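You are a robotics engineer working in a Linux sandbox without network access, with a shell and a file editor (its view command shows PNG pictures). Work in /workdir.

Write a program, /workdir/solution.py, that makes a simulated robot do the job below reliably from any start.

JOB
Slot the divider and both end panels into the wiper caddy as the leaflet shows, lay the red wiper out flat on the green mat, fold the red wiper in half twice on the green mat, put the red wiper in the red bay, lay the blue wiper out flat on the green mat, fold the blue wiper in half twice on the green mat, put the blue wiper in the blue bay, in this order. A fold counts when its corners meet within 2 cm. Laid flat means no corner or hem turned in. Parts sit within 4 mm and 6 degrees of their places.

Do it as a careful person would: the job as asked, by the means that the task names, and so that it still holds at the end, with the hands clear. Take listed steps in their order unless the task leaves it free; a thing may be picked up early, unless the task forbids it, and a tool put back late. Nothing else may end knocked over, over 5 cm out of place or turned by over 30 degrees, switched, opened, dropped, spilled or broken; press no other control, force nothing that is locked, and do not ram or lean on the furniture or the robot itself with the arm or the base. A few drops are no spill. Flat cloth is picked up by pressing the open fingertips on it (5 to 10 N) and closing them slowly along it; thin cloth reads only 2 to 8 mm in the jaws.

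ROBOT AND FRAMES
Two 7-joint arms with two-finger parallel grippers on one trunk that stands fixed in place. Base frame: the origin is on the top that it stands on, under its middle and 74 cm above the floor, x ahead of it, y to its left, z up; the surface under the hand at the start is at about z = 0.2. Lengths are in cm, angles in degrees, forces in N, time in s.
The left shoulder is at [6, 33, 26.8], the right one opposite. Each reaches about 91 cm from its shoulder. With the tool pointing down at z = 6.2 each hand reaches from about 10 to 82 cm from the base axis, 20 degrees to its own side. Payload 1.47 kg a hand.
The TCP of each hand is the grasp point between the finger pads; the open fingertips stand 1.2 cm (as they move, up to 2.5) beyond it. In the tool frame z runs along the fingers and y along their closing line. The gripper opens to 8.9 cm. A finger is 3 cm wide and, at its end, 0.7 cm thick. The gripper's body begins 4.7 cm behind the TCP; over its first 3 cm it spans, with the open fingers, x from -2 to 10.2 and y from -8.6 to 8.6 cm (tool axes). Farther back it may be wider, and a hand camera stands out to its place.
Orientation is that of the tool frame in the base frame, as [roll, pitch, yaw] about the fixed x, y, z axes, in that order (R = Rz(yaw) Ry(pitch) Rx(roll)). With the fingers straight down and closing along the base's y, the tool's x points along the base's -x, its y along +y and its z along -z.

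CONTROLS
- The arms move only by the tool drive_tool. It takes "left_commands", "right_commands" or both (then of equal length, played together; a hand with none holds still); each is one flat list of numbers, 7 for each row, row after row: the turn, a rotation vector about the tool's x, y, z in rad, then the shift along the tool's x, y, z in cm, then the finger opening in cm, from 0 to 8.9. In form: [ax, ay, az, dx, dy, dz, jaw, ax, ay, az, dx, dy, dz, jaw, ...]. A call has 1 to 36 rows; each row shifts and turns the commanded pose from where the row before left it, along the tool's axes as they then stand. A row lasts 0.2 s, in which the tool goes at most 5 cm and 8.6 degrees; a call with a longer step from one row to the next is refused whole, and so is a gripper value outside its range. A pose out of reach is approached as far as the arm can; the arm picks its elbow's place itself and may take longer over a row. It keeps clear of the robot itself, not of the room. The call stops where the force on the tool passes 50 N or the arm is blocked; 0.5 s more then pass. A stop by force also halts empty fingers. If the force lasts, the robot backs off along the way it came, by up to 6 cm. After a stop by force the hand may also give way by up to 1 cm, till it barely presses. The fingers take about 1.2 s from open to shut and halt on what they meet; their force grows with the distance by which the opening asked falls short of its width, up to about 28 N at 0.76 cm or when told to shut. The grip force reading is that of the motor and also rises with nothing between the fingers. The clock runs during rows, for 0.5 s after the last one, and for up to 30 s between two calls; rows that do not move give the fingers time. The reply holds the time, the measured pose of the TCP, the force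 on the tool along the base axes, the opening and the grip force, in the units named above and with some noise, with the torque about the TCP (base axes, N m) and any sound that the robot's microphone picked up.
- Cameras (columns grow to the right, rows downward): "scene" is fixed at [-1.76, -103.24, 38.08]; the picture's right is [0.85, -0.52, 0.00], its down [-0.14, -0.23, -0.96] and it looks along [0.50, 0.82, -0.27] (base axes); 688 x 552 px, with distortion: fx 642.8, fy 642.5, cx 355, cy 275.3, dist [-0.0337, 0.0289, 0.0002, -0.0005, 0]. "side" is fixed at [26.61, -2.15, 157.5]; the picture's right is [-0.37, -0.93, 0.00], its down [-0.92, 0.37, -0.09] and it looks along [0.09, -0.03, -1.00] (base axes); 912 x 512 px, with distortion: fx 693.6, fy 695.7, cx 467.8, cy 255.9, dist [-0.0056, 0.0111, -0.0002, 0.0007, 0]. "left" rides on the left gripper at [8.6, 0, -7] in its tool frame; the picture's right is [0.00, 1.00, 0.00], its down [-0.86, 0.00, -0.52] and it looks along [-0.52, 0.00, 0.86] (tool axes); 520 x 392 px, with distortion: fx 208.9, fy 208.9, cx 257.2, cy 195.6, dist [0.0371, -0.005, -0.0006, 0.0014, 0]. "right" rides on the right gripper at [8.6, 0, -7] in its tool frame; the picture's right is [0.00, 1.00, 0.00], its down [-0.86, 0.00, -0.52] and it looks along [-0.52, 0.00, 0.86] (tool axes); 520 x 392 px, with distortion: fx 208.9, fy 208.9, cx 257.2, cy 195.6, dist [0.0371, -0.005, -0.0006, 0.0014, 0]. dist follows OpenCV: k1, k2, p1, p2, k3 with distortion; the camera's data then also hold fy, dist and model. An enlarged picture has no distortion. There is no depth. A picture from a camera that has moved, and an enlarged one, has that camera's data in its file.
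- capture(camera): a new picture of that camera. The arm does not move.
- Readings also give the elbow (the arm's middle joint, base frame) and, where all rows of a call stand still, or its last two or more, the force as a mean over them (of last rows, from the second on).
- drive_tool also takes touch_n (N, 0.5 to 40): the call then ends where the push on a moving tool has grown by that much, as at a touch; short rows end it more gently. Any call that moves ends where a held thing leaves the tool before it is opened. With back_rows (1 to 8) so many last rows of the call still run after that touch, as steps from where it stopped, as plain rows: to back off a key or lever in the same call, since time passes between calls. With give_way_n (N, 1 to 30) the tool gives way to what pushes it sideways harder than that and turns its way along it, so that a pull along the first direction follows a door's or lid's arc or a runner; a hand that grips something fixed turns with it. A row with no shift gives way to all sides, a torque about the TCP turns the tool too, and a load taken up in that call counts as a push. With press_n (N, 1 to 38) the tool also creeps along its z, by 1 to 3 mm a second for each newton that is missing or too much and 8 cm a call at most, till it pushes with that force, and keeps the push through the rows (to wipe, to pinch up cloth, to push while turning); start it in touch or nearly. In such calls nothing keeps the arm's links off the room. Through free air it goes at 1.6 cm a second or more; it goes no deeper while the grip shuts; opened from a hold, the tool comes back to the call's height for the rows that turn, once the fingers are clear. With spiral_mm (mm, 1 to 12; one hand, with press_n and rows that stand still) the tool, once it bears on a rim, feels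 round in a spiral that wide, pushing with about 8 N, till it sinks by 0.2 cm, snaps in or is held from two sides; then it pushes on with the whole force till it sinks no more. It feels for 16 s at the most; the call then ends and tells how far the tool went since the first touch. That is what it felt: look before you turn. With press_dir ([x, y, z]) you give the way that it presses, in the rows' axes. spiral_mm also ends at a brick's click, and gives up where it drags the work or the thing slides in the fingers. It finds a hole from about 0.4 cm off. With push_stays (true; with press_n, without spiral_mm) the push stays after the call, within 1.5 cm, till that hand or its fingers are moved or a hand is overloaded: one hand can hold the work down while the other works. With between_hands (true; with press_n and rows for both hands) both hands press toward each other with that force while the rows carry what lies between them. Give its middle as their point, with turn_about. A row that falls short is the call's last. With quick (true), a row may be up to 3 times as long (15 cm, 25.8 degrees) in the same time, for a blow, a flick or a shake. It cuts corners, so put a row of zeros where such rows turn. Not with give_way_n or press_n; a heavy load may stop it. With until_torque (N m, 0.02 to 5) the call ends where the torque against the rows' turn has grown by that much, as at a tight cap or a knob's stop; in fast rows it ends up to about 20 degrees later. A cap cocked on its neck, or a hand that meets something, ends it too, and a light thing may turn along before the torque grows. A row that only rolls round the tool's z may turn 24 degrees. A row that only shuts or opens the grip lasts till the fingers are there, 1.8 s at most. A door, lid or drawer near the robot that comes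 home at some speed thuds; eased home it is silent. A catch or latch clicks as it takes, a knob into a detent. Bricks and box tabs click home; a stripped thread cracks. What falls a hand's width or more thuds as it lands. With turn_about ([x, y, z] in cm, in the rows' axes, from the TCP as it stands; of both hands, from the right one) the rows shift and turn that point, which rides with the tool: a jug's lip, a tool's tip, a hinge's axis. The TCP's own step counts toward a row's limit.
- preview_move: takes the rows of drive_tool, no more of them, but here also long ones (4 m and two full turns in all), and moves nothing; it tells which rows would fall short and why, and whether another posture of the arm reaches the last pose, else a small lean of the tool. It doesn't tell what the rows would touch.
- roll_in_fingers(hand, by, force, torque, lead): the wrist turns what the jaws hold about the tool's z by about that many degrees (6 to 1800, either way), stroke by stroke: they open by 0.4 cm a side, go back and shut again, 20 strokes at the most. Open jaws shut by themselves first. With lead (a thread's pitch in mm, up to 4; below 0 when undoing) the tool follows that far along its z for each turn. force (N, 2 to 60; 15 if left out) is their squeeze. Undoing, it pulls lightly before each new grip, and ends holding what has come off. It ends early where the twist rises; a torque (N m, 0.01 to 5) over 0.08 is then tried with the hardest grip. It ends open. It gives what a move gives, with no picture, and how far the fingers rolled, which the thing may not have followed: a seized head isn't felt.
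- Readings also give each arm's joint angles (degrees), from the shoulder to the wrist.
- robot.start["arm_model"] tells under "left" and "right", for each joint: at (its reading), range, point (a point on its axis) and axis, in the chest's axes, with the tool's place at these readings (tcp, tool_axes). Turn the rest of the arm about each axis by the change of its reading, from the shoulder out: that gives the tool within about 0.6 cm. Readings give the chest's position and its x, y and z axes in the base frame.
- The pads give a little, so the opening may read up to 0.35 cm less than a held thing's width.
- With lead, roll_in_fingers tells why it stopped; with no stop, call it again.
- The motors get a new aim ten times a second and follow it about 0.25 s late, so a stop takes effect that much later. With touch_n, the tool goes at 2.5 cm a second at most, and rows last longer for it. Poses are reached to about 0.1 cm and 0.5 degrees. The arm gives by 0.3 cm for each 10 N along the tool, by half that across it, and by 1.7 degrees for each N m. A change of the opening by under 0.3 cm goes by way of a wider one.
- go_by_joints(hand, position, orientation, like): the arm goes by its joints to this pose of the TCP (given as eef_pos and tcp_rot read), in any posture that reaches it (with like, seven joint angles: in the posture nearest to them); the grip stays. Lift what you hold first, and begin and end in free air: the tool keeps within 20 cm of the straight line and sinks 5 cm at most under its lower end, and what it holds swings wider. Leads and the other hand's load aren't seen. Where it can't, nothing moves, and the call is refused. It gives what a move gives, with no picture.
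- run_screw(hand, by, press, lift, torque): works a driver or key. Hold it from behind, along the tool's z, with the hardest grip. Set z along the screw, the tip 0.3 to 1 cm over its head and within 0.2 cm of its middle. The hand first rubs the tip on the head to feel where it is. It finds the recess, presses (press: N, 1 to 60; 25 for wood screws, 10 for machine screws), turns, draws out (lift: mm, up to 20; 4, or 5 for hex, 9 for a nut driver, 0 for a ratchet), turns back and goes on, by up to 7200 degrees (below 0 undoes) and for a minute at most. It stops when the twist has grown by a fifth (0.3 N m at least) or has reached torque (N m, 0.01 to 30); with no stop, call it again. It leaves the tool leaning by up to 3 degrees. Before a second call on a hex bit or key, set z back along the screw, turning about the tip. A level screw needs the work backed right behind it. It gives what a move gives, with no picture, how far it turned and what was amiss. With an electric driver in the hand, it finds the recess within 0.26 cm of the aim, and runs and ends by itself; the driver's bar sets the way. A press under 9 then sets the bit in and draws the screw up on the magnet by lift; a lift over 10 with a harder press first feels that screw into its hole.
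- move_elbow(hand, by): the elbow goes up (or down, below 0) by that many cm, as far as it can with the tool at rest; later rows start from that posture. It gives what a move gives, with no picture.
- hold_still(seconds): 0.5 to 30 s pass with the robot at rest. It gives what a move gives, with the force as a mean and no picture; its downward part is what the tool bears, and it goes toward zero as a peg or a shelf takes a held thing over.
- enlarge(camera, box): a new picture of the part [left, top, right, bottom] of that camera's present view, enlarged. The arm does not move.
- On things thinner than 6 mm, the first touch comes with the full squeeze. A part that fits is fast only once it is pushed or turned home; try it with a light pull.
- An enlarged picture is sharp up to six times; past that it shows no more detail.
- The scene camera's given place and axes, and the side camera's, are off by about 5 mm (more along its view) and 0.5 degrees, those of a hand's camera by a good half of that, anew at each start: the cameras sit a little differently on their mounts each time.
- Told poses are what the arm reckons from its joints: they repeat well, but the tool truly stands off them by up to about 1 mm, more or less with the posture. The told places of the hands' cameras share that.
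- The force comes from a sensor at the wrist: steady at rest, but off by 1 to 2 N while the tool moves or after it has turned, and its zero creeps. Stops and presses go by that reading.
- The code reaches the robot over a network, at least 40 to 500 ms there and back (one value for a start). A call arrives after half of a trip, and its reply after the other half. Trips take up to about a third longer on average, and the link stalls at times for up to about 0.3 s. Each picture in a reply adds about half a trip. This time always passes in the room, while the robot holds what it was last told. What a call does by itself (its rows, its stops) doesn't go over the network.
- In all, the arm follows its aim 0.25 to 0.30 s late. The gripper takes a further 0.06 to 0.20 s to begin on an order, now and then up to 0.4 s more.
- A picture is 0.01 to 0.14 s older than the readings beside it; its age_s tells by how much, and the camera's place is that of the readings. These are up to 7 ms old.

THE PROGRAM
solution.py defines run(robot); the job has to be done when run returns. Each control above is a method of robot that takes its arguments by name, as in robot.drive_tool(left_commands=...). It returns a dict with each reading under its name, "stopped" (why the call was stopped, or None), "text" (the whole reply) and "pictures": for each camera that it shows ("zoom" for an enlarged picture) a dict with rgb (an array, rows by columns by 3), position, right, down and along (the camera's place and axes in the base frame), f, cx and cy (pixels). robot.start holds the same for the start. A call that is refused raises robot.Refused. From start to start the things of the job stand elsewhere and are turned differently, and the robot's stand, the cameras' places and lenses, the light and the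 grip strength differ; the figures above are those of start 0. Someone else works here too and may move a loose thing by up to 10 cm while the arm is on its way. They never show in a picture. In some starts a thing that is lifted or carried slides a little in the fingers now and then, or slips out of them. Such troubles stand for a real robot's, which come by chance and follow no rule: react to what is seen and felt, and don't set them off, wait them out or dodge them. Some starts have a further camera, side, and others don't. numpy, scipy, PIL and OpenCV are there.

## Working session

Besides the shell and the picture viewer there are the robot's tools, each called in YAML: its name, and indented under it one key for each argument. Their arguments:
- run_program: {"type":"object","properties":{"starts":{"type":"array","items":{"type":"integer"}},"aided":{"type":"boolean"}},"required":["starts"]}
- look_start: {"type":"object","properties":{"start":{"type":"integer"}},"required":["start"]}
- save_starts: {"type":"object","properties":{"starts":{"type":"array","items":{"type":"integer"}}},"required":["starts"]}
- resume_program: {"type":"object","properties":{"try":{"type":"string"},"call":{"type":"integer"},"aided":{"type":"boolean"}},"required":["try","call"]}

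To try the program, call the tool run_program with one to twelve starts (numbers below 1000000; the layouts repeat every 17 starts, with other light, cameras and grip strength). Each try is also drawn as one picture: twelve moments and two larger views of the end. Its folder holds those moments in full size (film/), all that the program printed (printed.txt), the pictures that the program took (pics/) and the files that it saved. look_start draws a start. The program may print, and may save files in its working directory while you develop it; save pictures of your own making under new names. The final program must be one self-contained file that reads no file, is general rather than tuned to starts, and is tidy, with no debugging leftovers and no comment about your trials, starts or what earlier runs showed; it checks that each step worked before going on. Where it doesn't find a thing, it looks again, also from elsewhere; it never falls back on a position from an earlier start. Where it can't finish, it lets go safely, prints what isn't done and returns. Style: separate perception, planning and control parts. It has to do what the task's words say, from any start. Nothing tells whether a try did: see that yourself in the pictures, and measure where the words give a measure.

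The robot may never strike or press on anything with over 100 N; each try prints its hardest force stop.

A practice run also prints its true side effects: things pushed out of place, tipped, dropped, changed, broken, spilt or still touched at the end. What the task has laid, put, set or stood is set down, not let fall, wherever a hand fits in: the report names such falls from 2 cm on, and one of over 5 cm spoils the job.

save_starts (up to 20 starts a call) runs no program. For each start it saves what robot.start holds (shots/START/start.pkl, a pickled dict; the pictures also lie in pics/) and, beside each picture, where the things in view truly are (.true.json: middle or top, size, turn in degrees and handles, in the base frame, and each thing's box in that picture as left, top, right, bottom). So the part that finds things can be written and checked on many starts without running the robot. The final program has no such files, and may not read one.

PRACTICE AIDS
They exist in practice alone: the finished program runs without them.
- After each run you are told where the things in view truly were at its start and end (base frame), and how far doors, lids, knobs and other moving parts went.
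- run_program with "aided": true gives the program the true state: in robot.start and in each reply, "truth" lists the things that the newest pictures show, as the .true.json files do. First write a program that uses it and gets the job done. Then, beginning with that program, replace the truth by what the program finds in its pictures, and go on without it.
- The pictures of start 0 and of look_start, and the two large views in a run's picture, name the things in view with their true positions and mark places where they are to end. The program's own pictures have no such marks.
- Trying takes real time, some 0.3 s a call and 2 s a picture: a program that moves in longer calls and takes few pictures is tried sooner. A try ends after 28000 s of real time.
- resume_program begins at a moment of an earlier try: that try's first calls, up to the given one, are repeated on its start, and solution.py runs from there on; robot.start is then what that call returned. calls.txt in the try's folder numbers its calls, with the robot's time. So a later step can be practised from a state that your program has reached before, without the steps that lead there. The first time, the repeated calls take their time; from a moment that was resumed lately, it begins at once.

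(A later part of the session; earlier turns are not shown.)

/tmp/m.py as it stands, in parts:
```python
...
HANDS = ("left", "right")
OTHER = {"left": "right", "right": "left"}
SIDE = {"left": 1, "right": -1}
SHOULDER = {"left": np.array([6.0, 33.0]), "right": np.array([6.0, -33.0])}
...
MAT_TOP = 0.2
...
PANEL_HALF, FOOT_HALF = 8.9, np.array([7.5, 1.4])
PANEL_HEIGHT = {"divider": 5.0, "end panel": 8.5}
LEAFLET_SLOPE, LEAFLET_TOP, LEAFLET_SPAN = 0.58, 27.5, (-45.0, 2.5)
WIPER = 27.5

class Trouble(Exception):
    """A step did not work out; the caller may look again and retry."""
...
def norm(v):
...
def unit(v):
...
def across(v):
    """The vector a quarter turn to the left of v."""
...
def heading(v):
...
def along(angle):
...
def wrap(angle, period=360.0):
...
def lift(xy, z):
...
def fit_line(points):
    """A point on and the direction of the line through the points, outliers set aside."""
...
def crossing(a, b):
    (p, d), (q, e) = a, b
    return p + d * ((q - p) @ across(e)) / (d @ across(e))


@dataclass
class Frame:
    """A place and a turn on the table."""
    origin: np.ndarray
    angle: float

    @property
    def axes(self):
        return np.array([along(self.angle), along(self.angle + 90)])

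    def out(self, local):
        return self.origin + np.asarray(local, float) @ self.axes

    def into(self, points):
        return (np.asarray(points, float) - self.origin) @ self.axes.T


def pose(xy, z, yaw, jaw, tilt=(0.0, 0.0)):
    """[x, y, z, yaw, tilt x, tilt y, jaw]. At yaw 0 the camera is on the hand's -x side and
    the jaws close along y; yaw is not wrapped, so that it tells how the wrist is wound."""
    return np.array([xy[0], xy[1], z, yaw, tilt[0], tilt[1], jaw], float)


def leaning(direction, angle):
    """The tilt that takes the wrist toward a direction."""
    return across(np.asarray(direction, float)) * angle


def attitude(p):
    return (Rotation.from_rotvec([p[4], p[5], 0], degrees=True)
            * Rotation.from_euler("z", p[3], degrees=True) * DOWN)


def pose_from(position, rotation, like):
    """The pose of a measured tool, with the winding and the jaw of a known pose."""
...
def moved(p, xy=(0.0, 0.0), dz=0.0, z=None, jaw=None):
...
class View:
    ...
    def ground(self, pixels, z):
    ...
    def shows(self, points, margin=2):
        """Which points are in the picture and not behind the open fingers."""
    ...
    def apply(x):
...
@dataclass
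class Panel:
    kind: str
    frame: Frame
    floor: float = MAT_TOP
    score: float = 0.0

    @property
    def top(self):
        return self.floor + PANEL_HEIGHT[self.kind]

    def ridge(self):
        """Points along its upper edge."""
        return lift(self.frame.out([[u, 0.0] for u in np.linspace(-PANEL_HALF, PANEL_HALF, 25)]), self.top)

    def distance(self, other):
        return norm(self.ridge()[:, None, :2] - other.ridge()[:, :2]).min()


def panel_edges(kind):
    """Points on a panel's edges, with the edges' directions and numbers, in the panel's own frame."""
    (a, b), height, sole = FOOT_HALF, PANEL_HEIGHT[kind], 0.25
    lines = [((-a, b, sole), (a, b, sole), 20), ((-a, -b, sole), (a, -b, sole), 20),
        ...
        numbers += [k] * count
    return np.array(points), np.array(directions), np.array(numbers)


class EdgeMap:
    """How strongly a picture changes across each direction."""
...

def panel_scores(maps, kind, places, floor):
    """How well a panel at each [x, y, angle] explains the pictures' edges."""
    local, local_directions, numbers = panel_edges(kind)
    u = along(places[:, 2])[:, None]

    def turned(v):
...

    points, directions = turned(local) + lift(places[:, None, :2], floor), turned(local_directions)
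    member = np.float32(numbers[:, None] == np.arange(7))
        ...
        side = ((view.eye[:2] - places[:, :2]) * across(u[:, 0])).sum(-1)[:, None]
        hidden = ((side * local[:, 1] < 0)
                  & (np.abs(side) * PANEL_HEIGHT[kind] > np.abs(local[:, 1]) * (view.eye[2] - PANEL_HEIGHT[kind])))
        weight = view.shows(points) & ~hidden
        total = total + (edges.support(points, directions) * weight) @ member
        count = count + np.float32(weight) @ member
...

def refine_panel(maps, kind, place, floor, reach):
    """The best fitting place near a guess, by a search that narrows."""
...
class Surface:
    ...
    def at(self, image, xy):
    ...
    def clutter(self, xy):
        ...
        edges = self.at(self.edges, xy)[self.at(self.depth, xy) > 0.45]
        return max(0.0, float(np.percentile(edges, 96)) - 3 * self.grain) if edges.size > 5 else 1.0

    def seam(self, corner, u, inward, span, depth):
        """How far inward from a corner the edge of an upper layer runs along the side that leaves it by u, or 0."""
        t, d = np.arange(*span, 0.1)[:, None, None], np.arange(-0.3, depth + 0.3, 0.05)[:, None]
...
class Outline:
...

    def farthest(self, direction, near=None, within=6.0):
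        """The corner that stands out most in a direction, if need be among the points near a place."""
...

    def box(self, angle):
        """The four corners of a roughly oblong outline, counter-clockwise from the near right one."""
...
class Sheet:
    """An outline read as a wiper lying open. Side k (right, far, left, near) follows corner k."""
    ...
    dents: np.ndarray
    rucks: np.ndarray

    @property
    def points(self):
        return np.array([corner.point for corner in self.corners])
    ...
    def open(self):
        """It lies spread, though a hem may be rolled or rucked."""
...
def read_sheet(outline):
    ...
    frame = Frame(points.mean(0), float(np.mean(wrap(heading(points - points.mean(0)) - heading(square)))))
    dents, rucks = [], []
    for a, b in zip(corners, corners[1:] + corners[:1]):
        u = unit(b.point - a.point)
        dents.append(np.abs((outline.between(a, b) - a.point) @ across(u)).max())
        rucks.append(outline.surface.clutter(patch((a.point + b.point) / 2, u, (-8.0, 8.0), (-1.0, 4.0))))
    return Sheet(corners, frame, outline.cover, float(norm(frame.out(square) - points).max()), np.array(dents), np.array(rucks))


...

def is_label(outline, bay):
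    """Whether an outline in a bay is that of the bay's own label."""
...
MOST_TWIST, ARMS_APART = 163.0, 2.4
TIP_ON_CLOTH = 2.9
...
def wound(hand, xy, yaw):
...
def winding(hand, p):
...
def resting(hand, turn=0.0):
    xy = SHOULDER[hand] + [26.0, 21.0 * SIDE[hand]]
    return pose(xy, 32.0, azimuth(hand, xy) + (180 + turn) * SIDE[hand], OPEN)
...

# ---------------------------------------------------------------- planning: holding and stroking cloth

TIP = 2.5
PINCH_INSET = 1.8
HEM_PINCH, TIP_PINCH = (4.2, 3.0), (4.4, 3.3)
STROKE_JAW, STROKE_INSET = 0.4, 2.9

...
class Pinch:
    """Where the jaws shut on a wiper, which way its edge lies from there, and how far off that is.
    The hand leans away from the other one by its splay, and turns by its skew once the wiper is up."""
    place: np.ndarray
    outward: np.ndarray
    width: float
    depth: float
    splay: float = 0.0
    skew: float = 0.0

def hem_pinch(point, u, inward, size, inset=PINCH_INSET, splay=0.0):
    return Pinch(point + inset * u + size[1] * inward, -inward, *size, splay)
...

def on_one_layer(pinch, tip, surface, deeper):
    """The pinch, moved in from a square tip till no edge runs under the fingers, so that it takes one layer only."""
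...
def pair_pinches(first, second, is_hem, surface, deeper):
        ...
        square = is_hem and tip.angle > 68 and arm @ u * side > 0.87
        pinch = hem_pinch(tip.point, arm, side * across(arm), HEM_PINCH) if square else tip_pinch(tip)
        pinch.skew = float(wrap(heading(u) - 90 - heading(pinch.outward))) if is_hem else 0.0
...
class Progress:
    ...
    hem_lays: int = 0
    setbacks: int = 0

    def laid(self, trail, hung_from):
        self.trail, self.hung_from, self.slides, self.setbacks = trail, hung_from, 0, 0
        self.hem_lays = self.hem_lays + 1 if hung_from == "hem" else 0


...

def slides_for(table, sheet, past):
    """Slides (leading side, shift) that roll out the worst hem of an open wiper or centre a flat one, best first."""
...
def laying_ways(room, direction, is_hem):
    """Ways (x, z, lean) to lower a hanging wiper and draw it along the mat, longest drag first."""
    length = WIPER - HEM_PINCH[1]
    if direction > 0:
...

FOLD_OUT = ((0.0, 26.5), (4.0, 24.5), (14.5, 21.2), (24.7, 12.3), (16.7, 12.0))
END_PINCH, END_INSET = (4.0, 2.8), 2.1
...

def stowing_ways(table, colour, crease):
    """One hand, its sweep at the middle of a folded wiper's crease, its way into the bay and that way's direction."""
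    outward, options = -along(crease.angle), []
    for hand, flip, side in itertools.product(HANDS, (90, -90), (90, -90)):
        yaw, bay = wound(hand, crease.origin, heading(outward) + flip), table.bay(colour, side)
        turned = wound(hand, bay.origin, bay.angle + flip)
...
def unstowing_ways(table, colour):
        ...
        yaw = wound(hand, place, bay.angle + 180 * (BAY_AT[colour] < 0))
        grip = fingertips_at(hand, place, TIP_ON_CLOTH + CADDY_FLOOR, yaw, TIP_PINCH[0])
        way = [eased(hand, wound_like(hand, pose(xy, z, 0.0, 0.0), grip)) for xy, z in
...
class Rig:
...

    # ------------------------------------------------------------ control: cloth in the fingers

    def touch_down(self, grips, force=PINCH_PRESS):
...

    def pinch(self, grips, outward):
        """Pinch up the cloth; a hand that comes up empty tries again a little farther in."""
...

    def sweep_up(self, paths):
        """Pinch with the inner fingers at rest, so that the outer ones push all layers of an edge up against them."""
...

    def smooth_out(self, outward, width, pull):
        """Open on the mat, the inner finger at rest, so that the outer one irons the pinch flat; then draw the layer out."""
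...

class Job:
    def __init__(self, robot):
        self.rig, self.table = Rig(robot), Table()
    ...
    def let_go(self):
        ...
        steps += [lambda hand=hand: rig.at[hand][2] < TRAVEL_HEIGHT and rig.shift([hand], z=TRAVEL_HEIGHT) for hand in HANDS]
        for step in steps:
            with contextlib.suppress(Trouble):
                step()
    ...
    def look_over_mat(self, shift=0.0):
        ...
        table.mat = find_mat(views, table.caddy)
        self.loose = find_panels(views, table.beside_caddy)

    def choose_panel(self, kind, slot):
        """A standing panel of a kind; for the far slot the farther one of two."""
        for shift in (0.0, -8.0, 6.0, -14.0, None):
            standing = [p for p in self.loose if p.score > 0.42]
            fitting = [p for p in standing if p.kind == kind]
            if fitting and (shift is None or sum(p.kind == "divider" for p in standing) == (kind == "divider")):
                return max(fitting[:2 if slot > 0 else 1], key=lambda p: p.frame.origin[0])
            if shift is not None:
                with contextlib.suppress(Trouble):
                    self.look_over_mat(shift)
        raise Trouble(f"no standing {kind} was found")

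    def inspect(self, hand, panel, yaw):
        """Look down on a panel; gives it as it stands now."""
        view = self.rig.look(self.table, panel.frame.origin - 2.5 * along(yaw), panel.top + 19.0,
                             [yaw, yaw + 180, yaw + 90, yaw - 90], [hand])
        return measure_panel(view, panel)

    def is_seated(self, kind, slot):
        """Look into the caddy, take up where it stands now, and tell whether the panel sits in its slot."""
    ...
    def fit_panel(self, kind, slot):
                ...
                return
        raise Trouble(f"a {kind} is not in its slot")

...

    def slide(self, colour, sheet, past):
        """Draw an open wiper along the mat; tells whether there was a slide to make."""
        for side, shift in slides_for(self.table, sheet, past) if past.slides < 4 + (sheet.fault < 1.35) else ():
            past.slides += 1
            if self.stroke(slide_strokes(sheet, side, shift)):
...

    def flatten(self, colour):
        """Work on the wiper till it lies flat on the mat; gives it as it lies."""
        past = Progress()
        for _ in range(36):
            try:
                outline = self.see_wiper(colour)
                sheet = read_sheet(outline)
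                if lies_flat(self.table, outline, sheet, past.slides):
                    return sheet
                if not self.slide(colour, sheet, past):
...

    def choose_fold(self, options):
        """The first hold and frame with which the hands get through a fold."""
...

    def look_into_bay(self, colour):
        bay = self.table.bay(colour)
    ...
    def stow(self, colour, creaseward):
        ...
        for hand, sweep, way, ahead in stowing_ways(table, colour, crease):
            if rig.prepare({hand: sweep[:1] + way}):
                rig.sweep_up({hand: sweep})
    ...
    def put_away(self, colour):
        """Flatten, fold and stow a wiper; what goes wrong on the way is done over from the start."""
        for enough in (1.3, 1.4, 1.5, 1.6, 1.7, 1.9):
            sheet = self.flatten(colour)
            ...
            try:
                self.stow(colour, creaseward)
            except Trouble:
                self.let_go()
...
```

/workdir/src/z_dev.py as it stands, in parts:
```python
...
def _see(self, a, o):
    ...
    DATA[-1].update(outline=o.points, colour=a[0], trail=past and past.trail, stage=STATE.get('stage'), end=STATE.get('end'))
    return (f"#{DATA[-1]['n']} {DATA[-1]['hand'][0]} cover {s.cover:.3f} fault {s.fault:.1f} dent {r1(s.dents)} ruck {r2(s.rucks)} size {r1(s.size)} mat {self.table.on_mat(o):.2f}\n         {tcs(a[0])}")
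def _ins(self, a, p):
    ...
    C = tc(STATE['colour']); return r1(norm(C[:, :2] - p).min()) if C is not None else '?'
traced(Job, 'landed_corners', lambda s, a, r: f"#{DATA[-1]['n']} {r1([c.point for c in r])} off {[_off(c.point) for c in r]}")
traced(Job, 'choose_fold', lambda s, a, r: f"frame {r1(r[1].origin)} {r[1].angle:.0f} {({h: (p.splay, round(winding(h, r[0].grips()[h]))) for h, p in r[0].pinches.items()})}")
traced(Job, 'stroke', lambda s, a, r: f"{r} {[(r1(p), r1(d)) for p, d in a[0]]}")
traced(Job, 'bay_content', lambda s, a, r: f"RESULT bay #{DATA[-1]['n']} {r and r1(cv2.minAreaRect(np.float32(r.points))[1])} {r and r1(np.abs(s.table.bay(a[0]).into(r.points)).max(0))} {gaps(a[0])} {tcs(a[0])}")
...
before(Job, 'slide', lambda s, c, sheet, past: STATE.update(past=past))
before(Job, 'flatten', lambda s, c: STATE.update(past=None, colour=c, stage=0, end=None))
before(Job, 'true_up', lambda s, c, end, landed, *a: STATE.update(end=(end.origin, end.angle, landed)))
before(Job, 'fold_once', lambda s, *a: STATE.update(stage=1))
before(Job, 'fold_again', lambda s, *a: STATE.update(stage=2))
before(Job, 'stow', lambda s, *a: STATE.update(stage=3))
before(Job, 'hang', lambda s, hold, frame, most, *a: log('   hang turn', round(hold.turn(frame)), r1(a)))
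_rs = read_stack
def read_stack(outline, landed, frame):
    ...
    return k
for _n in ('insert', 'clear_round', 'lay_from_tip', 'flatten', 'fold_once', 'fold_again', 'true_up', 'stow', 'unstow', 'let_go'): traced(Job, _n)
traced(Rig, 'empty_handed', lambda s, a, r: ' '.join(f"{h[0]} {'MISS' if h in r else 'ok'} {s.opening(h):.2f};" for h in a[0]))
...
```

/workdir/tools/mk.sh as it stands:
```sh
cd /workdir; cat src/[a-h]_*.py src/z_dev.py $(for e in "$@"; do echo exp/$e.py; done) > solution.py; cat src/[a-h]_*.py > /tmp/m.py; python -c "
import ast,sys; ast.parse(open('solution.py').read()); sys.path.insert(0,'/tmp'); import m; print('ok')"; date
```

View /workdir/v/a.png

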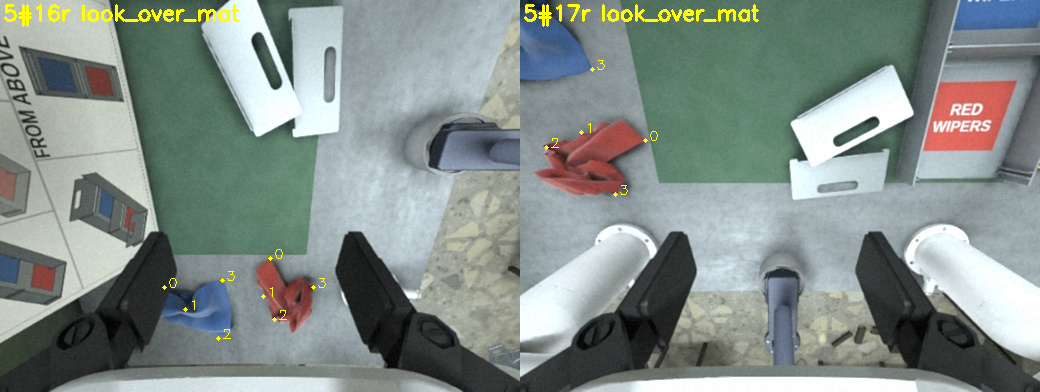

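```bash
cd /workdir; cat > /tmp/p1.py <<'E'
import re
def sub(path, old, new, count=1):
    s=open(path).read(); assert s.count(old)>=1, (path, old[:60]); assert count!=1 or s.count(old)==1, ('many', old[:60]); open(path,'w').write(s.replace(old,new))
def cut(path, start, end, new=''):
    s=open(path).read(); i=s.index(start); j=len(s) if end is None else s.index(end,i); open(path,'w').write(s[:i]+new+s[j:])
E
cat > /tmp/p2.py <<'E'
exec(open('/tmp/p1.py').read())
C='src/c_things.py'
sub('src/a_head.py','PANEL_HEIGHT = {"divider": 5.0, "end panel": 8.5}\n','PANEL_HEIGHT = {"divider": 5.0, "end panel": 8.5}\nTOPPLED = (("divider", 105.0), ("end panel", 100.0), ("divider", 78.0), ("end panel", 80.0))\n')
sub(C,'''class Panel:
    kind: str
    frame: Frame
    floor: float = MAT_TOP
    score: float = 0.0
''','''class Panel:
    """Its frame lies under its plate; once it has toppled, on the lower edge of its foot, with y toward its top."""
    kind: str
    frame: Frame
    floor: float = MAT_TOP
    score: float = 0.0
    tilt: float = 0.0
''')
sub(C,'''    def ridge(self):
        """Points along its upper edge."""
        return lift(self.frame.out([[u, 0.0] for u in np.linspace(-PANEL_HALF, PANEL_HALF, 25)]), self.top)
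''','''    def ridge(self):
        """Points along its upper edge."""
        points, _, numbers = panel_edges(self)
        return lift(self.frame.out(points[numbers == 2, :2] * [1.12, 1.0]), self.floor + points[numbers == 2, 2])

    def covers(self, xy):
        return (np.abs(self.frame.into(xy) - [0.0, 3.0 * bool(self.tilt)]) < [8.0, 2.3]).all(-1)
''')
sub(C,'def panel_edges(kind):','def panel_edges(panel):')
sub(C,'FOOT_HALF, PANEL_HEIGHT[kind], 0.25','FOOT_HALF, PANEL_HEIGHT[panel.kind], 0.25')
sub(C,'''    return np.array(points), np.array(directions), np.array(numbers)
''','''    topple = Rotation.from_euler("x", -panel.tilt, degrees=True)
    return topple.apply(np.array(points) - [0.0, b * bool(panel.tilt), 0.0]), topple.apply(directions), np.array(numbers)
''')
sub(C,'''def panel_scores(maps, kind, places, floor):
    """How well a panel at each [x, y, angle] explains the pictures' edges."""
    local, local_directions, numbers = panel_edges(kind)
    u = along(places[:, 2])[:, None]
''','''def panel_scores(maps, panel, places):
    """How well such a panel at each [x, y, angle] explains the pictures' edges."""
    local, local_directions, numbers = panel_edges(panel)
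    u, height = along(places[:, 2])[:, None], PANEL_HEIGHT[panel.kind]
''')
sub(C,'lift(places[:, None, :2], floor), turned','lift(places[:, None, :2], panel.floor), turned')
sub(C,'''        hidden = ((side * local[:, 1] < 0)
                  & (np.abs(side) * PANEL_HEIGHT[kind] > np.abs(local[:, 1]) * (view.eye[2] - PANEL_HEIGHT[kind])))
        weight = view.shows(points) & ~hidden
''','''        behind = (side * local[:, 1] < 0) & (np.abs(side) * height > np.abs(local[:, 1]) * (view.eye[2] - height))
        weight = view.shows(points) & ~(numbers == 0 if panel.tilt else behind)
''')
cut(C,'def refine_panel(',None,'''def refine_panel(maps, panel, reach):
    """The panel at the best fitting place near its own, by a search that narrows."""
    steps, place = np.array(list(itertools.product((-1, -0.5, 0, 0.5, 1), repeat=3))), lift(panel.frame.origin, panel.frame.angle)
    for scale in reach:
        u = along(place[2])
        shift = steps[:, :1] * 1.5 * u + steps[:, 1:2] * 0.7 * across(u)
        places = place + scale * np.concatenate([shift, steps[:, 2:] * 5], 1)
        scores = panel_scores(maps, panel, places)
        place = places[scores.argmax()]
    return replace(panel, frame=Frame(place[:2], place[2]), score=float(scores.max()))


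def measure_panel(view, panel):
    """A panel's exact place from a close picture, given roughly where it is."""
    for blur, reach in ((2.0, (0.7,)), (0.8, (0.35, 0.15, 0.06))):
        panel = refine_panel([EdgeMap(view, blur)], panel, reach)
    return panel


def panel_guesses(view, panel):
    """Places of such a panel at which a straight stretch in the picture would be one of its long edges."""
    grey = np.uint8(np.clip(100 * np.log(view.rgb[..., [0, 2]].mean(-1) / 25 + 1), 0, 255))
    segments = cv2.createLineSegmentDetector().detect(grey)[0]
    points, _, numbers = panel_edges(panel)
    guesses = [np.zeros((0, 3))]
    for number in range(bool(panel.tilt), 3) if segments is not None else ():
        _, offset, z = points[numbers == number][0]
        for a, b in view.ground(segments.reshape(-1, 2), panel.floor + z).reshape(-1, 2, 2):
            length, slack = norm(b - a), max(0.5, PANEL_HALF - norm(b - a) / 2)
            for u in (unit(b - a), unit(a - b))[:1 + bool(panel.tilt)] if 5 < length < 20 else ():
                guesses.append([[*((a + b) / 2 + shift * u - offset * across(u)), heading(u)]
                                for shift in np.linspace(-slack, slack, 1 + 2 * int(slack + 0.5))])
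    return np.concatenate(guesses)


def find_panels(views, allowed, toppled=False):
    """The standing or else the toppled panels in the pictures, best first; `allowed` tells where one may be."""
    coarse, fine = [EdgeMap(view, 1.3) for view in views], [EdgeMap(view, 0.7) for view in views]
    found = []
    for kind, tilt in TOPPLED if toppled else zip(PANEL_HEIGHT, (0.0, 0.0)):
        model = Panel(kind, None, tilt=tilt)
        places = np.concatenate([panel_guesses(view, model) for view in views])
        places = places[allowed(places[:, :2])]
        scores = panel_scores(coarse, model, places) if len(places) else np.zeros(0)
        for _ in range(min(8, len(places))):
            best = places[scores.argmax()]
            frame = Frame(best[:2], best[2])
            scores[(np.abs(frame.into(places[:, :2])) < [4, 0.7]).all(1) & (np.abs(wrap(places[:, 2] - best[2], 180)) < 8)] = -9
            found.append(refine_panel(fine, refine_panel(coarse, replace(model, frame=frame), (1.0,)), (0.5, 0.2)))
    kept = []
    for panel in sorted(found, key=lambda p: -p.score):
        spine = panel.frame.out([[u, 3.0 * toppled] for u in range(-7, 8)])
        if panel.score > 0.3 and not any(other.covers(spine).any() for other in kept):
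            kept.append(panel)
    return kept
''')

D='src/d_cloth.py'
cut(D,'    def seam(self','@dataclass\nclass Corner','\n')
sub(D,'''layer.\n"""''' if False else '''if edges.size > 5 else 1.0

\n@dataclass''','''if edges.size > 5 else 1.0


@dataclass''')
cut(D,'    def farthest(self','    def box(self','''    def farthest(self, direction):
        """The corner that stands out most in a direction."""
        return self.corner(int((self.points @ direction).argmax()))

''')
sub(D,'''    rucks: np.ndarray

''','''    rucks: np.ndarray
    square_corners: np.ndarray

''')
sub(D,'''    @property
    def size(self):
        """Its mean length along x and along y."""
        return np.abs(self.frame.into(self.points)).mean(0) * 2
''','''    @property
    def curls(self):
        """How far each corner is from where its sides lead."""
        return norm(self.square_corners - self.points)
''')
sub(D,'    dents, rucks = [], []\n','    dents, rucks, lines = [], [], []\n')
sub(D,'''        u = unit(b.point - a.point)
        dents.append(np.abs((outline.between(a, b) - a.point) @ across(u)).max())
''','''        u, side = unit(b.point - a.point), outline.between(a, b)
        lines.append(fit_line(side[len(side) // 5:len(side) - len(side) // 5]) if len(side) > 4 else (a.point, u))
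        dents.append(np.abs((side - a.point) @ across(u)).max())
''')
sub(D,'''    return Sheet(corners, frame, outline.cover, float(norm(frame.out(square) - points).max()), np.array(dents), np.array(rucks))
''','''    return Sheet(corners, frame, outline.cover, float(norm(frame.out(square) - points).max()), np.array(dents), np.array(rucks),
                 np.array([crossing(lines[k - 1], lines[k]) for k in range(4)]))
''')
sub('src/a_head.py','''    return p + d * ((q - p) @ across(e)) / (d @ across(e))''','''    return p + d * ((q - p) @ across(e)) / (d @ across(e) or 1e-9)''')
cut(D,'@dataclass\nclass Stack','def is_label(','''@dataclass
class Folded:
    """An outline read as a folded wiper. Its frame's x leads from the open side to the crease; the depths are
    its extents that way, and the widths its extents across that at the open side and at the crease."""
    frame: Frame
    depths: np.ndarray
    widths: np.ndarray

    def middle_line(self):
        return self.frame.out([[-self.depths[1] / 2, 0.0], [self.depths[1] / 2, 0.0]])

    def misfit(self, width):
        """How far apart the layers' corners may lie, judging by what the outline has over that of a true fold."""
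        short = max(0.0, WIPER / 2 - 1.0 - self.depths.min(), width - 1.0 - self.widths[0])
        return max(2 * (self.depths.max() - WIPER / 2 + 0.2), self.widths[0] - width, 2 * short)


def read_folded(outline, creaseward):
    def edges(axis, middle, half):
        band = local[np.abs(local[:, 1 - axis] - middle) < half, axis]
        if not (band < 0).any() or not (band > 0).any():
            raise Trouble("the wiper does not lie folded")
        return np.array([np.median(band[band < 0]), np.median(band[band > 0])])

    frame = Frame(outline.points.mean(0), heading(creaseward) + wrap(outline.turn() - heading(creaseward), 90))
    for _ in range(2):
        local = frame.into(outline.points)
        x, y = np.abs(local).max(0) - 2.6
        sides, ends = np.array([edges(0, at, 1.5) for at in (-y, 0.0, y)]), np.array([edges(1, at, 1.2) for at in (-x, x)])
        frame = Frame(frame.out([sides[1].mean(), ends[0].mean()]), frame.angle - heading(np.array([2 * y, (sides[2] - sides[0]).mean()])))
    return Folded(frame, np.ptp(sides, axis=1), np.ptp(ends, axis=1))


''')

P='src/e_plan.py'
sub(P,'xy = SHOULDER[hand] + [26.0, 21.0 * SIDE[hand]]','xy = SHOULDER[hand] + [34.0, 28.0 * SIDE[hand]]')
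sub(P,'''

# ---------------------------------------------------------------- planning: holding and stroking cloth
''','''

def righting_ways(panel):
    """One hand and its path that presses the raised edge of a toppled panel's foot back and down, till the panel stands."""
    back, jaw, options = -panel.frame.axes[1], 6.0, []
    for hand, (flip, lean) in itertools.product(HANDS, ((90, 12.0), (-90, 18.0))):
        yaw, path = wound(hand, panel.frame.origin, panel.frame.angle + flip), []
        for tilt in np.radians(np.linspace(panel.tilt, 5.0, 7)):
            p = pose(panel.frame.origin + (2 * FOOT_HALF[1] * np.cos(tilt) - 0.2 * np.sin(tilt)) * back,
                     panel.floor + 2 * FOOT_HALF[1] * np.sin(tilt) + 0.2 * max(0.0, np.cos(tilt)), yaw, jaw, leaning(back, lean))
            p[:3] -= attitude(p).apply([-0.8 * np.sign(flip), 0.0, 2.0])
            path.append(p)
        options.append((lean + twist(hand, path[0]) / 9 + abs(norm(path[0][:2] - SHOULDER[hand]) - 42), hand, path))
    return [option[1:] for option in sorted(options, key=lambda option: option[0])]


# ---------------------------------------------------------------- planning: holding and stroking cloth
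''')
sub(P,'''    """Where the jaws shut on a wiper, which way its edge lies from there, and how far off that is.
''','''    """Where the jaws shut on a wiper, which way its edge lies from there, and how wide they start.
''')
sub(P,'    width: float\n    depth: float\n','    width: float\n')
cut(P,'def hem_pinch(','def on_one_layer(','''def hem_pinch(point, u, inward):
    return Pinch(point + PINCH_INSET * u + HEM_DEPTH * inward, -inward, HEM_JAW)


def tip_pinch(tip):
    return Pinch(tip.point + TIP_DEPTH * tip.inward, -tip.inward, TIP_JAW)


''')
sub(P,'HEM_PINCH, TIP_PINCH = (4.2, 3.0), (4.4, 3.3)\n','HEM_JAW, HEM_DEPTH, TIP_JAW, TIP_DEPTH = 4.2, 3.0, 4.4, 3.3\n')
sub(P,'side * across(arm), HEM_PINCH)','side * across(arm))')
sub(P,'WIPER - HEM_PINCH[1]','WIPER - HEM_DEPTH')
sub(P,'yaw, TIP_PINCH[0])','yaw, TIP_JAW)')
sub(P,'''    setbacks: int = 0

    def laid(self, trail, hung_from):
        self.trail, self.hung_from, self.slides, self.setbacks = trail, hung_from, 0, 0
''','''    setbacks: int = 0
    ironed: list = field(default_factory=list)

    def laid(self, trail, hung_from):
        self.trail, self.hung_from, self.slides, self.setbacks, self.ironed = trail, hung_from, 0, 0, []
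''')
sub(P,'''def slides_for(''','''def curled_corners(sheet, past):
    """The corners of a nearly flat wiper that are to be ironed; one that is still far off gets a second pass."""
    return [k for k, curl in enumerate(sheet.curls)
            if sheet.open and sheet.cover > 0.96 and curl > (0.55, 0.9, np.inf)[past.ironed.count(k)]]


def ironing_ways(table, corner, outward, at):
    """One hand and its two poses: the inner finger rests on the cloth while the outer one slides off its corner."""
    options = []
    for hand, turn in itertools.product(HANDS, (90, -90)):
        yaw = wound(hand, corner, heading(outward) + turn)
        path = [fingertips_at(hand, corner - inset * outward, TIP_ON_CLOTH, yaw, jaw) for inset, jaw in ((6.2, STROKE_JAW), (3.4, 6.0))]
        if table.suits(hand, path) and all(norm(p[4:6]) < 4 for p in path):
            options.append((abs(yaw - at[hand][3]) / 6 + twist(hand, path[0]) / 9 + norm(corner - at[hand][:2]) / 2, hand, path))
    return [option[1:] for option in sorted(options, key=lambda option: option[0])]


def slides_for(''')
cut(P,'FOLD_OUT = (','def stowing_ways(','''# A wiper is folded by lifting both ends of its middle line till the halves hang together, and laying it over.
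FOLD_LAY = ((-10.3, 17.7), (-8.3, 15.3), (-5.3, 14.5), (-1.3, 12.3), (3.7, 7.9), (7.2, 4.7), (8.7, 3.4))
FOLD_LANDS = 2.6
FOLD_TURNS = (0, 18, -18, 36, -36)

# Where two hems lie on each other, the upper one is first pushed in, so that the fingers get at the lower one too.
PEEL_INSET, PEEL_PUSH, PEEL_LEAN = 0.6, 1.6, 6.0

# The pinches at the two ends of the middle line: (inset, opening, splay).
OPEN_PINCHES = ((1.9, 4.0, 0.0), (1.9, 4.0, 0.0))
DOUBLED_PINCHES = ((PEEL_INSET + PEEL_PUSH, 4.6, 15.0), (1.6, 4.6, 10.0))

# A sweep gathers an edge against the inner finger: (outer finger, inner finger, roll), measured in from that edge.
STOW_SWEEP = ((-1.2, 4.0, 2.5), (4.0, 4.0, 5.0))
BAY_WAY = ((-13.0, 23.0), (-12.0, 16.0), (-4.0, 12.0), (2.0, 9.0), (4.6, 6.5), (4.0, 4.9))


@dataclass
class Fold:
    """A hold on a wiper's middle line, and the frame along whose x it is laid over, forward (1) or backward (-1)."""
    hold: Hold
    frame: Frame
    way: int

    @property
    def result(self):
        """Where the folded wiper will lie, with x toward its crease."""
        return Frame(self.frame.out([self.way * FOLD_LANDS, 0.0]), self.frame.angle + 90 - 90 * self.way)

    def paths(self):
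        """The hands' paths: the grips, three poses on the way up, and the lay."""
        hold, (x, top) = self.hold, FOLD_LAY[0]
        between = Frame((hold.frame.origin + self.frame.out([self.way * x, 0.0])) / 2, self.frame.angle - hold.turn(self.frame) / 2)
        stages = [(hold.frame, 0.0, 6.5), (hold.frame, 0.0, top), (between, 0.0, top)]
        stages += [(self.frame, self.way * x, z) for x, z in FOLD_LAY]
        return {hand: [grip, *(hold.pose(hand, *stage) for stage in stages)] for hand, grip in hold.grips().items()}

    def cost(self, table):
        """How awkward the fold is for the arms; infinite where they cannot make it."""
        if not self.hold.fits(table):
            return np.inf
        paths = self.paths()
        gap = min(clearance(dict(zip(paths, step))) for step in zip(*paths.values()))
        if gap < ARMS_APART or not all(table.suits(hand, path) and not any(strain(hand, p) for p in path) for hand, path in paths.items()):
            return np.inf
        return (abs(self.hold.turn(self.frame)) / 3 - min(gap, 6.0)
                + sum(max(0.0, max(twist(hand, p) for p in path) - 120) / 12 + np.ptp([norm(p[4:6]) for p in path]) / 2
                      for hand, path in paths.items()))

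    def peel(self):
        """The hand at the hems, and its poses before and after it pushes the upper hem in."""
        (hand, pinch), (_, other) = self.hold.pinches.items()
        inward, yaw = unit(other.place - pinch.place), self.hold.yaws[hand]
        return hand, [fingertips_at(hand, pinch.place - back * inward, TIP_ON_CLOTH, yaw, pinch.width, leaning(inward, PEEL_LEAN))
                      for back in (PEEL_PUSH, 0.0)]


def folds(table, line, sizes, turn):
    """Folds along a line, with the wiper turned by so much in the air, as (cost, fold), easiest first."""
    u, spot = unit(line[1] - line[0]), table.spot()[0]
    pinches = [Pinch(end + inset * way, across(u), opening, splay) for end, way, (inset, opening, splay) in zip(line, (u, -u), sizes)]
    frame = Frame((pinches[0].place + pinches[1].place) / 2, float(heading(u)) - 90)
    found = [Fold(hold, Frame(spot.origin, frame.angle + turn), way)
             for order in (HANDS, HANDS[::-1]) for hold in holds(frame, dict(zip(order, pinches))) for way in (1, -1)]
    return sorted((pair for pair in ((fold.cost(table), fold) for fold in found) if pair[0] < np.inf), key=lambda pair: pair[0])


def first_folds(table, sheet):
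    """Folds of an open wiper, easiest first, counting in the second fold that each one leads to."""
    middles = (sheet.square_corners + np.roll(sheet.square_corners, -1, 0)) / 2
    sequels, last = {}, []
    for turn in FOLD_TURNS:
        options = []
        for cost, fold in folds(table, middles[::2], OPEN_PINCHES, turn) + folds(table, middles[1::2], OPEN_PINCHES, turn):
            key = round(float(wrap(fold.result.angle)))
            if key not in sequels:
                line = fold.result.out([[-WIPER / 4, 0.0], [WIPER / 4, 0.0]])
                sequels[key] = min((cost for cost, _ in folds(table, line, DOUBLED_PINCHES, 0)), default=np.inf)
            (options if sequels[key] < np.inf else last).append((cost + sequels[key], fold))
        yield from (fold for _, fold in sorted(options, key=lambda option: option[0]))
    yield from (fold for _, fold in last)


def second_folds(table, strip):
    return (fold for turn in FOLD_TURNS for _, fold in folds(table, strip.middle_line(), DOUBLED_PINCHES, turn))


''')
sub(P,'''    """One hand, its sweep at the middle of a folded wiper's crease, its way into the bay and that way's direction."""
    outward, options = -along(crease.angle), []
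''','''    """One hand, its sweep at the middle of a folded wiper's crease, its way into the bay and that way's direction."""
    crease = Frame(folded.middle_line()[1], folded.frame.angle + 180)
    outward, options = -along(crease.angle), []
''')
sub(P,'def stowing_ways(table, colour, crease):','def stowing_ways(table, colour, folded):')

F='src/f_rig.py'
sub(F,'''    # ------------------------------------------------------------ control: cloth in the fingers
''','''    def right_panel(self, hand, path):
        """Feel for the raised edge of a toppled panel's foot, and press it down along its path."""
        self.travel({hand: moved(path[0], dz=7.0)})
        self.move({hand: moved(path[0], dz=1.5)}, speed=1.5, touch_n=6.0)
        if not self.move({hand: moved(path[0], dz=-1.0)}, speed=0.25, touch_n=3.0) or self.at[hand][2] > path[0][2] + 1.0:
            raise Trouble("the foot of the toppled panel was not felt")
        self.shift([hand], rows=3, press_n=STROKE_PRESS)
        self.move({hand: [moved(p, dz=self.at[hand][2] - path[0][2]) for p in path[1:]]}, rows=4, press_n=STROKE_PRESS)
        self.move({hand: self.at[hand] - np.append(attitude(path[0]).apply([0, 0, 9.0]), np.zeros(4))}, speed=1.5)

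    # ------------------------------------------------------------ control: cloth in the fingers
''')
cut(F,'    def pinch(self','    def sweep_up(','''    def shut(self, hands):
        """Shut the fingers along the cloth and lift a little; gives the hands that hold nothing."""
        with contextlib.suppress(Trouble):
            self.shift(hands, dz=-0.01, jaw=0.0, rows=9, press_n=PINCH_PRESS)
        return self.empty_handed(hands)

    def empty_handed(self, hands):
        with contextlib.suppress(Trouble):
            self.shift(hands, jaw=0.0, rows=2)
        with contextlib.suppress(Trouble):
            self.shift(hands, dz=1.2, jaw=0.0, rows=3)
        return [hand for hand in hands if not self.holds(hand)]

    def pinch(self, grips, outward):
        """Pinch up the cloth; a hand that comes up empty tries again a little farther in."""
        for deeper, wider in ((0.0, 0.0), (0.5, -0.6), (1.6, 1.4)):
            self.touch_down({hand: moved(p, -deeper * outward[hand], jaw=p[6] + wider) for hand, p in grips.items()})
            grips = {hand: grips[hand] for hand in self.shut(grips)}
            if not grips:
                return
            self.shift(grips, dz=2.0, jaw=3.0)
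        raise Trouble("the pinch missed the cloth")

    def peel(self, grips, hand, path):
        """One hand pushes the upper hem in and rocks back onto the hem that this bares; then the other one sets down too."""
        other = OTHER[hand]
        self.travel({hand: moved(path[0], dz=6.0), other: moved(grips[other], 5.0 * unit(path[1][:2] - path[0][:2]), dz=6.0)})
        self.move({hand: [moved(path[0], dz=1.5), path[0]]}, speed=2.5, rows=2)
        self.shift([hand], rows=3, press_n=STROKE_PRESS)
        rise = self.at[hand][2] - path[0][2]
        self.move({hand: moved(path[1], dz=rise)}, rows=4, press_n=STROKE_PRESS)
        self.move({hand: moved(grips[hand], dz=rise)}, turn=3.0, press_n=STROKE_PRESS)
        self.move({other: [moved(grips[other], dz=1.5), grips[other]]}, speed=2.5, rows=2)
        self.shift(HANDS, rows=3, press_n=PINCH_PRESS)

    def lay_over(self, paths, ahead):
        """Lift the pinched wiper till it hangs, lay it over and let it go."""
        self.move({hand: path[1:5] for hand, path in paths.items()}, speed=1.5, turn=5.0)
        self.shift(HANDS, rows=3)
        self.move({hand: path[5:] for hand, path in paths.items()}, speed=1.2)
        self.shift(HANDS, ahead, jaw=3.0, rows=5)
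        self.shift(HANDS, dz=7.0)

''')
cut(F,'    def smooth_out(',None,'''    def stroke(self, paths, rows=3):
        """Slide the fingertips along the cloth; a stroke that is cut short is left at that."""
        self.touch_down({hand: start for hand, (start, _) in paths.items()}, force=STROKE_PRESS)
        with contextlib.suppress(Trouble):
            self.move({hand: self.at[hand] + end - start for hand, (start, end) in paths.items()}, speed=0.5, rows=rows, press_n=STROKE_PRESS)
        self.shift(paths, dz=6.0)
''')

G='src/g_job.py'
sub(G,'''        for step in steps:
''','''        steps += [lambda hand=hand: clearance(rig.at) < 6 and rig.shift([hand], (0.0, 12.0 * SIDE[hand])) for hand in HANDS]
        for step in steps:
''')
sub(G,'''        self.loose = find_panels(views, table.beside_caddy)
''','''        self.loose = find_panels(views, table.beside_caddy)
        return views

    def stand_up(self, views):
        """Set a toppled panel on its foot again; of two that lie on each other, the upper one."""
        toppled = [p for p in find_panels(views, self.table.beside_caddy, toppled=True)
                   if p.score > 0.45 and not any(other.score > p.score and p.covers(other.frame.origin) for other in self.loose)]
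        for panel in sorted(toppled, key=lambda p: p.tilt > 90):
            for hand, path in righting_ways(panel):
                if self.workable({hand: path}):
                    panel = self.inspect(hand, panel, path[0][3])
                    path = next(way for h, way in righting_ways(panel) if h == hand and abs(wrap(way[0][3] - path[0][3])) < 90)
                    self.rig.right_panel(hand, path)
                    return True
        return False
''')
cut(G,'    def choose_panel(','    def inspect(','''    def choose_panel(self, kind, slot):
        """A standing panel of a kind; for the far slot the farther one of two."""
        def fitting():
            return [p for p in self.loose if p.score > 0.42 and p.kind == kind]

        for shift in (0.0, -8.0, 6.0, -14.0):
            if fitting() and sum(p.kind == "divider" and p.score > 0.42 for p in self.loose) == (kind == "divider"):
                break
            try:
                views = self.look_over_mat(shift)
                if not fitting() and self.stand_up(views):
                    self.look_over_mat(shift)
            except Trouble:
                self.let_go()
        if not fitting():
            raise Trouble(f"no standing {kind} was found")
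        return max(fitting()[:2 if slot > 0 else 1], key=lambda p: p.frame.origin[0])

''')
sub(G,'f"a {kind} is not in its slot"','f"the {kind} is not in its slot"')
sub(G,'''    def slide(self, colour, sheet, past):
        """Draw an open wiper along the mat; tells whether there was a slide to make."""
        for side, shift in slides_for(self.table, sheet, past) if past.slides < 4 + (sheet.fault < 1.35) else ():
''','''    def iron(self, sheet, past):
        """Smooth out the corners that curl; tells whether there was one to smooth."""
        done = False
        for k in curled_corners(sheet, past):
            corner = sheet.square_corners[k]
            for hand, path in ironing_ways(self.table, corner, unit(corner - sheet.frame.origin), self.rig.at):
                if self.workable({hand: path}):
                    past.ironed.append(k)
                    self.rig.stroke({hand: path}, rows=12)
                    done = True
                    break
        return done

    def slide(self, colour, sheet, past):
        """Draw an open wiper along the mat; tells whether there was a slide to make."""
        for side, shift in slides_for(self.table, sheet, past) if past.slides < (7 if sheet.fault < 1.35 else 4) else ():
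''')
sub(G,'''    def flatten(self, colour):
        """Work on the wiper till it lies flat on the mat; gives it as it lies."""
        past = Progress()
        for _ in range(36):
''','''    def flatten(self, colour, open_side):
        """Work on the wiper till it lies flat on the mat; gives it as it lies. A folded one is taken at its open side."""
        past = Progress(trail=open_side)
        for _ in range(45):
''')
sub(G,'''                if lies_flat(self.table, outline, sheet, past.slides):
''','''                if self.iron(sheet, past):
                    continue
                if lies_flat(self.table, outline, sheet, past.slides):
''')
cut(G,'    def choose_fold(','    def look_into_bay(','''    def fold(self, colour, options, doubled):
        """Make the first of the folds that the hands get through; gives the way to its crease."""
        rig = self.rig
        for fold in options:
            paths = fold.paths()
            if self.workable(paths):
                grips = {hand: path[0] for hand, path in paths.items()}
                if doubled:
                    rig.peel(grips, *fold.peel())
                else:
                    rig.touch_down(grips)
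                if rig.shut(HANDS):
                    raise Trouble("the pinch missed the cloth")
                self.table.sighted[colour] = fold.result.origin
                rig.lay_over(paths, fold.result.axes[0])
                return fold.result.axes[0]
        raise Trouble("the hands do not reach the middle of the wiper")

    def check_fold(self, colour, creaseward, width, enough):
        """The folded wiper as it lies, if its corners meet well enough."""
        outline = self.see_wiper(colour)
        folded = read_folded(outline, creaseward)
        if folded.misfit(width) > enough or self.table.on_mat(outline) < 0.85:
            raise Trouble("the corners of the fold do not meet")
        return folded

    def fold_twice(self, colour):
        """Lay the wiper flat and fold it twice, anew until the folds are good; gives the way to the last crease."""
        open_side = None
        for enough in FOLD_LIMITS:
            sheet, open_side = self.flatten(colour, open_side), None
            try:
                creaseward = self.fold(colour, first_folds(self.table, sheet), doubled=False)
                open_side = -creaseward
                strip = self.check_fold(colour, creaseward, WIPER, enough)
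                creaseward = self.fold(colour, second_folds(self.table, strip), doubled=True)
                open_side = -creaseward - strip.frame.axes[0]
                return self.check_fold(colour, creaseward, WIPER / 2, enough).frame.axes[0]
            except Trouble:
                self.let_go()
        raise Trouble(f"the corners of the {colour} wiper do not come to meet")

''')
sub(G,'class Job:\n','FOLD_LIMITS = (2.4, 2.6, 2.8, 3.0, 3.2, 3.4)\n\n\nclass Job:\n')
cut(G,'        outline = self.see_wiper(colour)\n        corners = outline.box','            if rig.prepare({hand: sweep[:1] + way})','''        for hand, sweep, way, ahead in stowing_ways(table, colour, read_folded(self.see_wiper(colour), creaseward)):
''')
cut(G,'        for enough in (1.3, 1.4','            try:\n                self.stow(','''        for enough in (1.3, 1.6, 1.9):
            creaseward = self.fold_twice(colour)
''')

Z='src/z_dev.py'
cut(Z,"traced(Job, 'landed_corners'","traced(Job, 'stroke'")
sub(Z,"size {r1(s.size)}","curl {r1(s.curls)}")
sub(Z,"before(Job, 'flatten', lambda s, c: STATE","before(Job, 'flatten', lambda s, c, *a: STATE")
cut(Z,"before(Job, 'true_up'","before(Job, 'stow'","before(Job, 'fold', lambda s, *a: STATE.update(stage=STATE['stage'] + 1))\n")
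cut(Z,"_rs = read_stack","for _n in (",'''_rf = read_folded
def read_folded(outline, creaseward):
    k = _rf(outline, creaseward); C = tc(STATE['colour']); st = STATE['stage']; DATA[-1].update(creaseward=creaseward)
    log(f"  folded{st} #{DATA[-1]['n']} misfit {k.misfit(WIPER / min(st, 2)):.1f} depths {r1(k.depths)} widths {r1(k.widths)} ang {k.frame.angle:.1f} true {C is not None and r1(np.c_[k.frame.into(C[:, :2]), C[:, 2]])} {gaps(STATE['colour'])}")
    return k
_lo = Rig.lay_over
def lay_over(s, paths, ahead):
    hs = list(paths); log('  layover', STATE['stage'], 'ahead', r1(ahead), {h: (r1(p[0][:2]), round(winding(h, p[0])), r2(s.opening(h))) for h, p in paths.items()})
    if STATE['stage'] == 2:
        s.move({h: p[1] for h, p in paths.items()}, speed=1.5); s.shift(HANDS); old = STATE.get('tag'); STATE['tag'] = 'lifted'; s.view(hs[0], [130, 120, 390, 316]); STATE['tag'] = old
        C = tc(STATE['colour']); log('   lifted', f"#{DATA[-1]['n']}", [r2(s.opening(h)) for h in hs])
    _lo(s, paths, ahead)
Rig.lay_over = lay_over
before(Job, 'iron', lambda s, sheet, past: (STATE.update(past=past), curled_corners(sheet, past) and log('  IRON', curled_corners(sheet, past))))
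traced(Rig, 'right_panel', lambda s, a, r: f"{a[0]} {r1(a[1][0])}")
''')
sub(Z,"'flatten', 'fold_once', 'fold_again', 'true_up', 'stow'","'flatten', 'fold', 'stand_up', 'stow'")
E
python /tmp/p2.py && sh tools/mk.sh && python -m pyflakes /tmp/m.py 2>&1 | head; grep -n "edge_frame\|hem_holds\|\.depth\b\|\.size\b" src/[a-h]*.py | cut -c1-150
```

```text
ok
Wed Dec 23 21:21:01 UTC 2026
python3.13: No module named pyflakes
src/d_cloth.py:22:        self.depth = np.float32(ndimage.distance_transform_edt(mask) / scale)
src/d_cloth.py:31:        edges = self.at(self.edges, xy)[self.at(self.depth, xy) > 0.45]
src/d_cloth.py:32:        return max(0.0, float(np.percentile(edges, 96)) - 3 * self.grain) if edges.size > 5 else 1.0
src/e_plan.py:99:        behind = local[..., 0] - self.mat.depth(local[..., 1]) - LEAFLET_SLOPE * points[..., 2]
src/e_plan.py:129:        depth = min(self.mat.depth(y - WIPER / 2), self.mat.depth(y + WIPER / 2))
```

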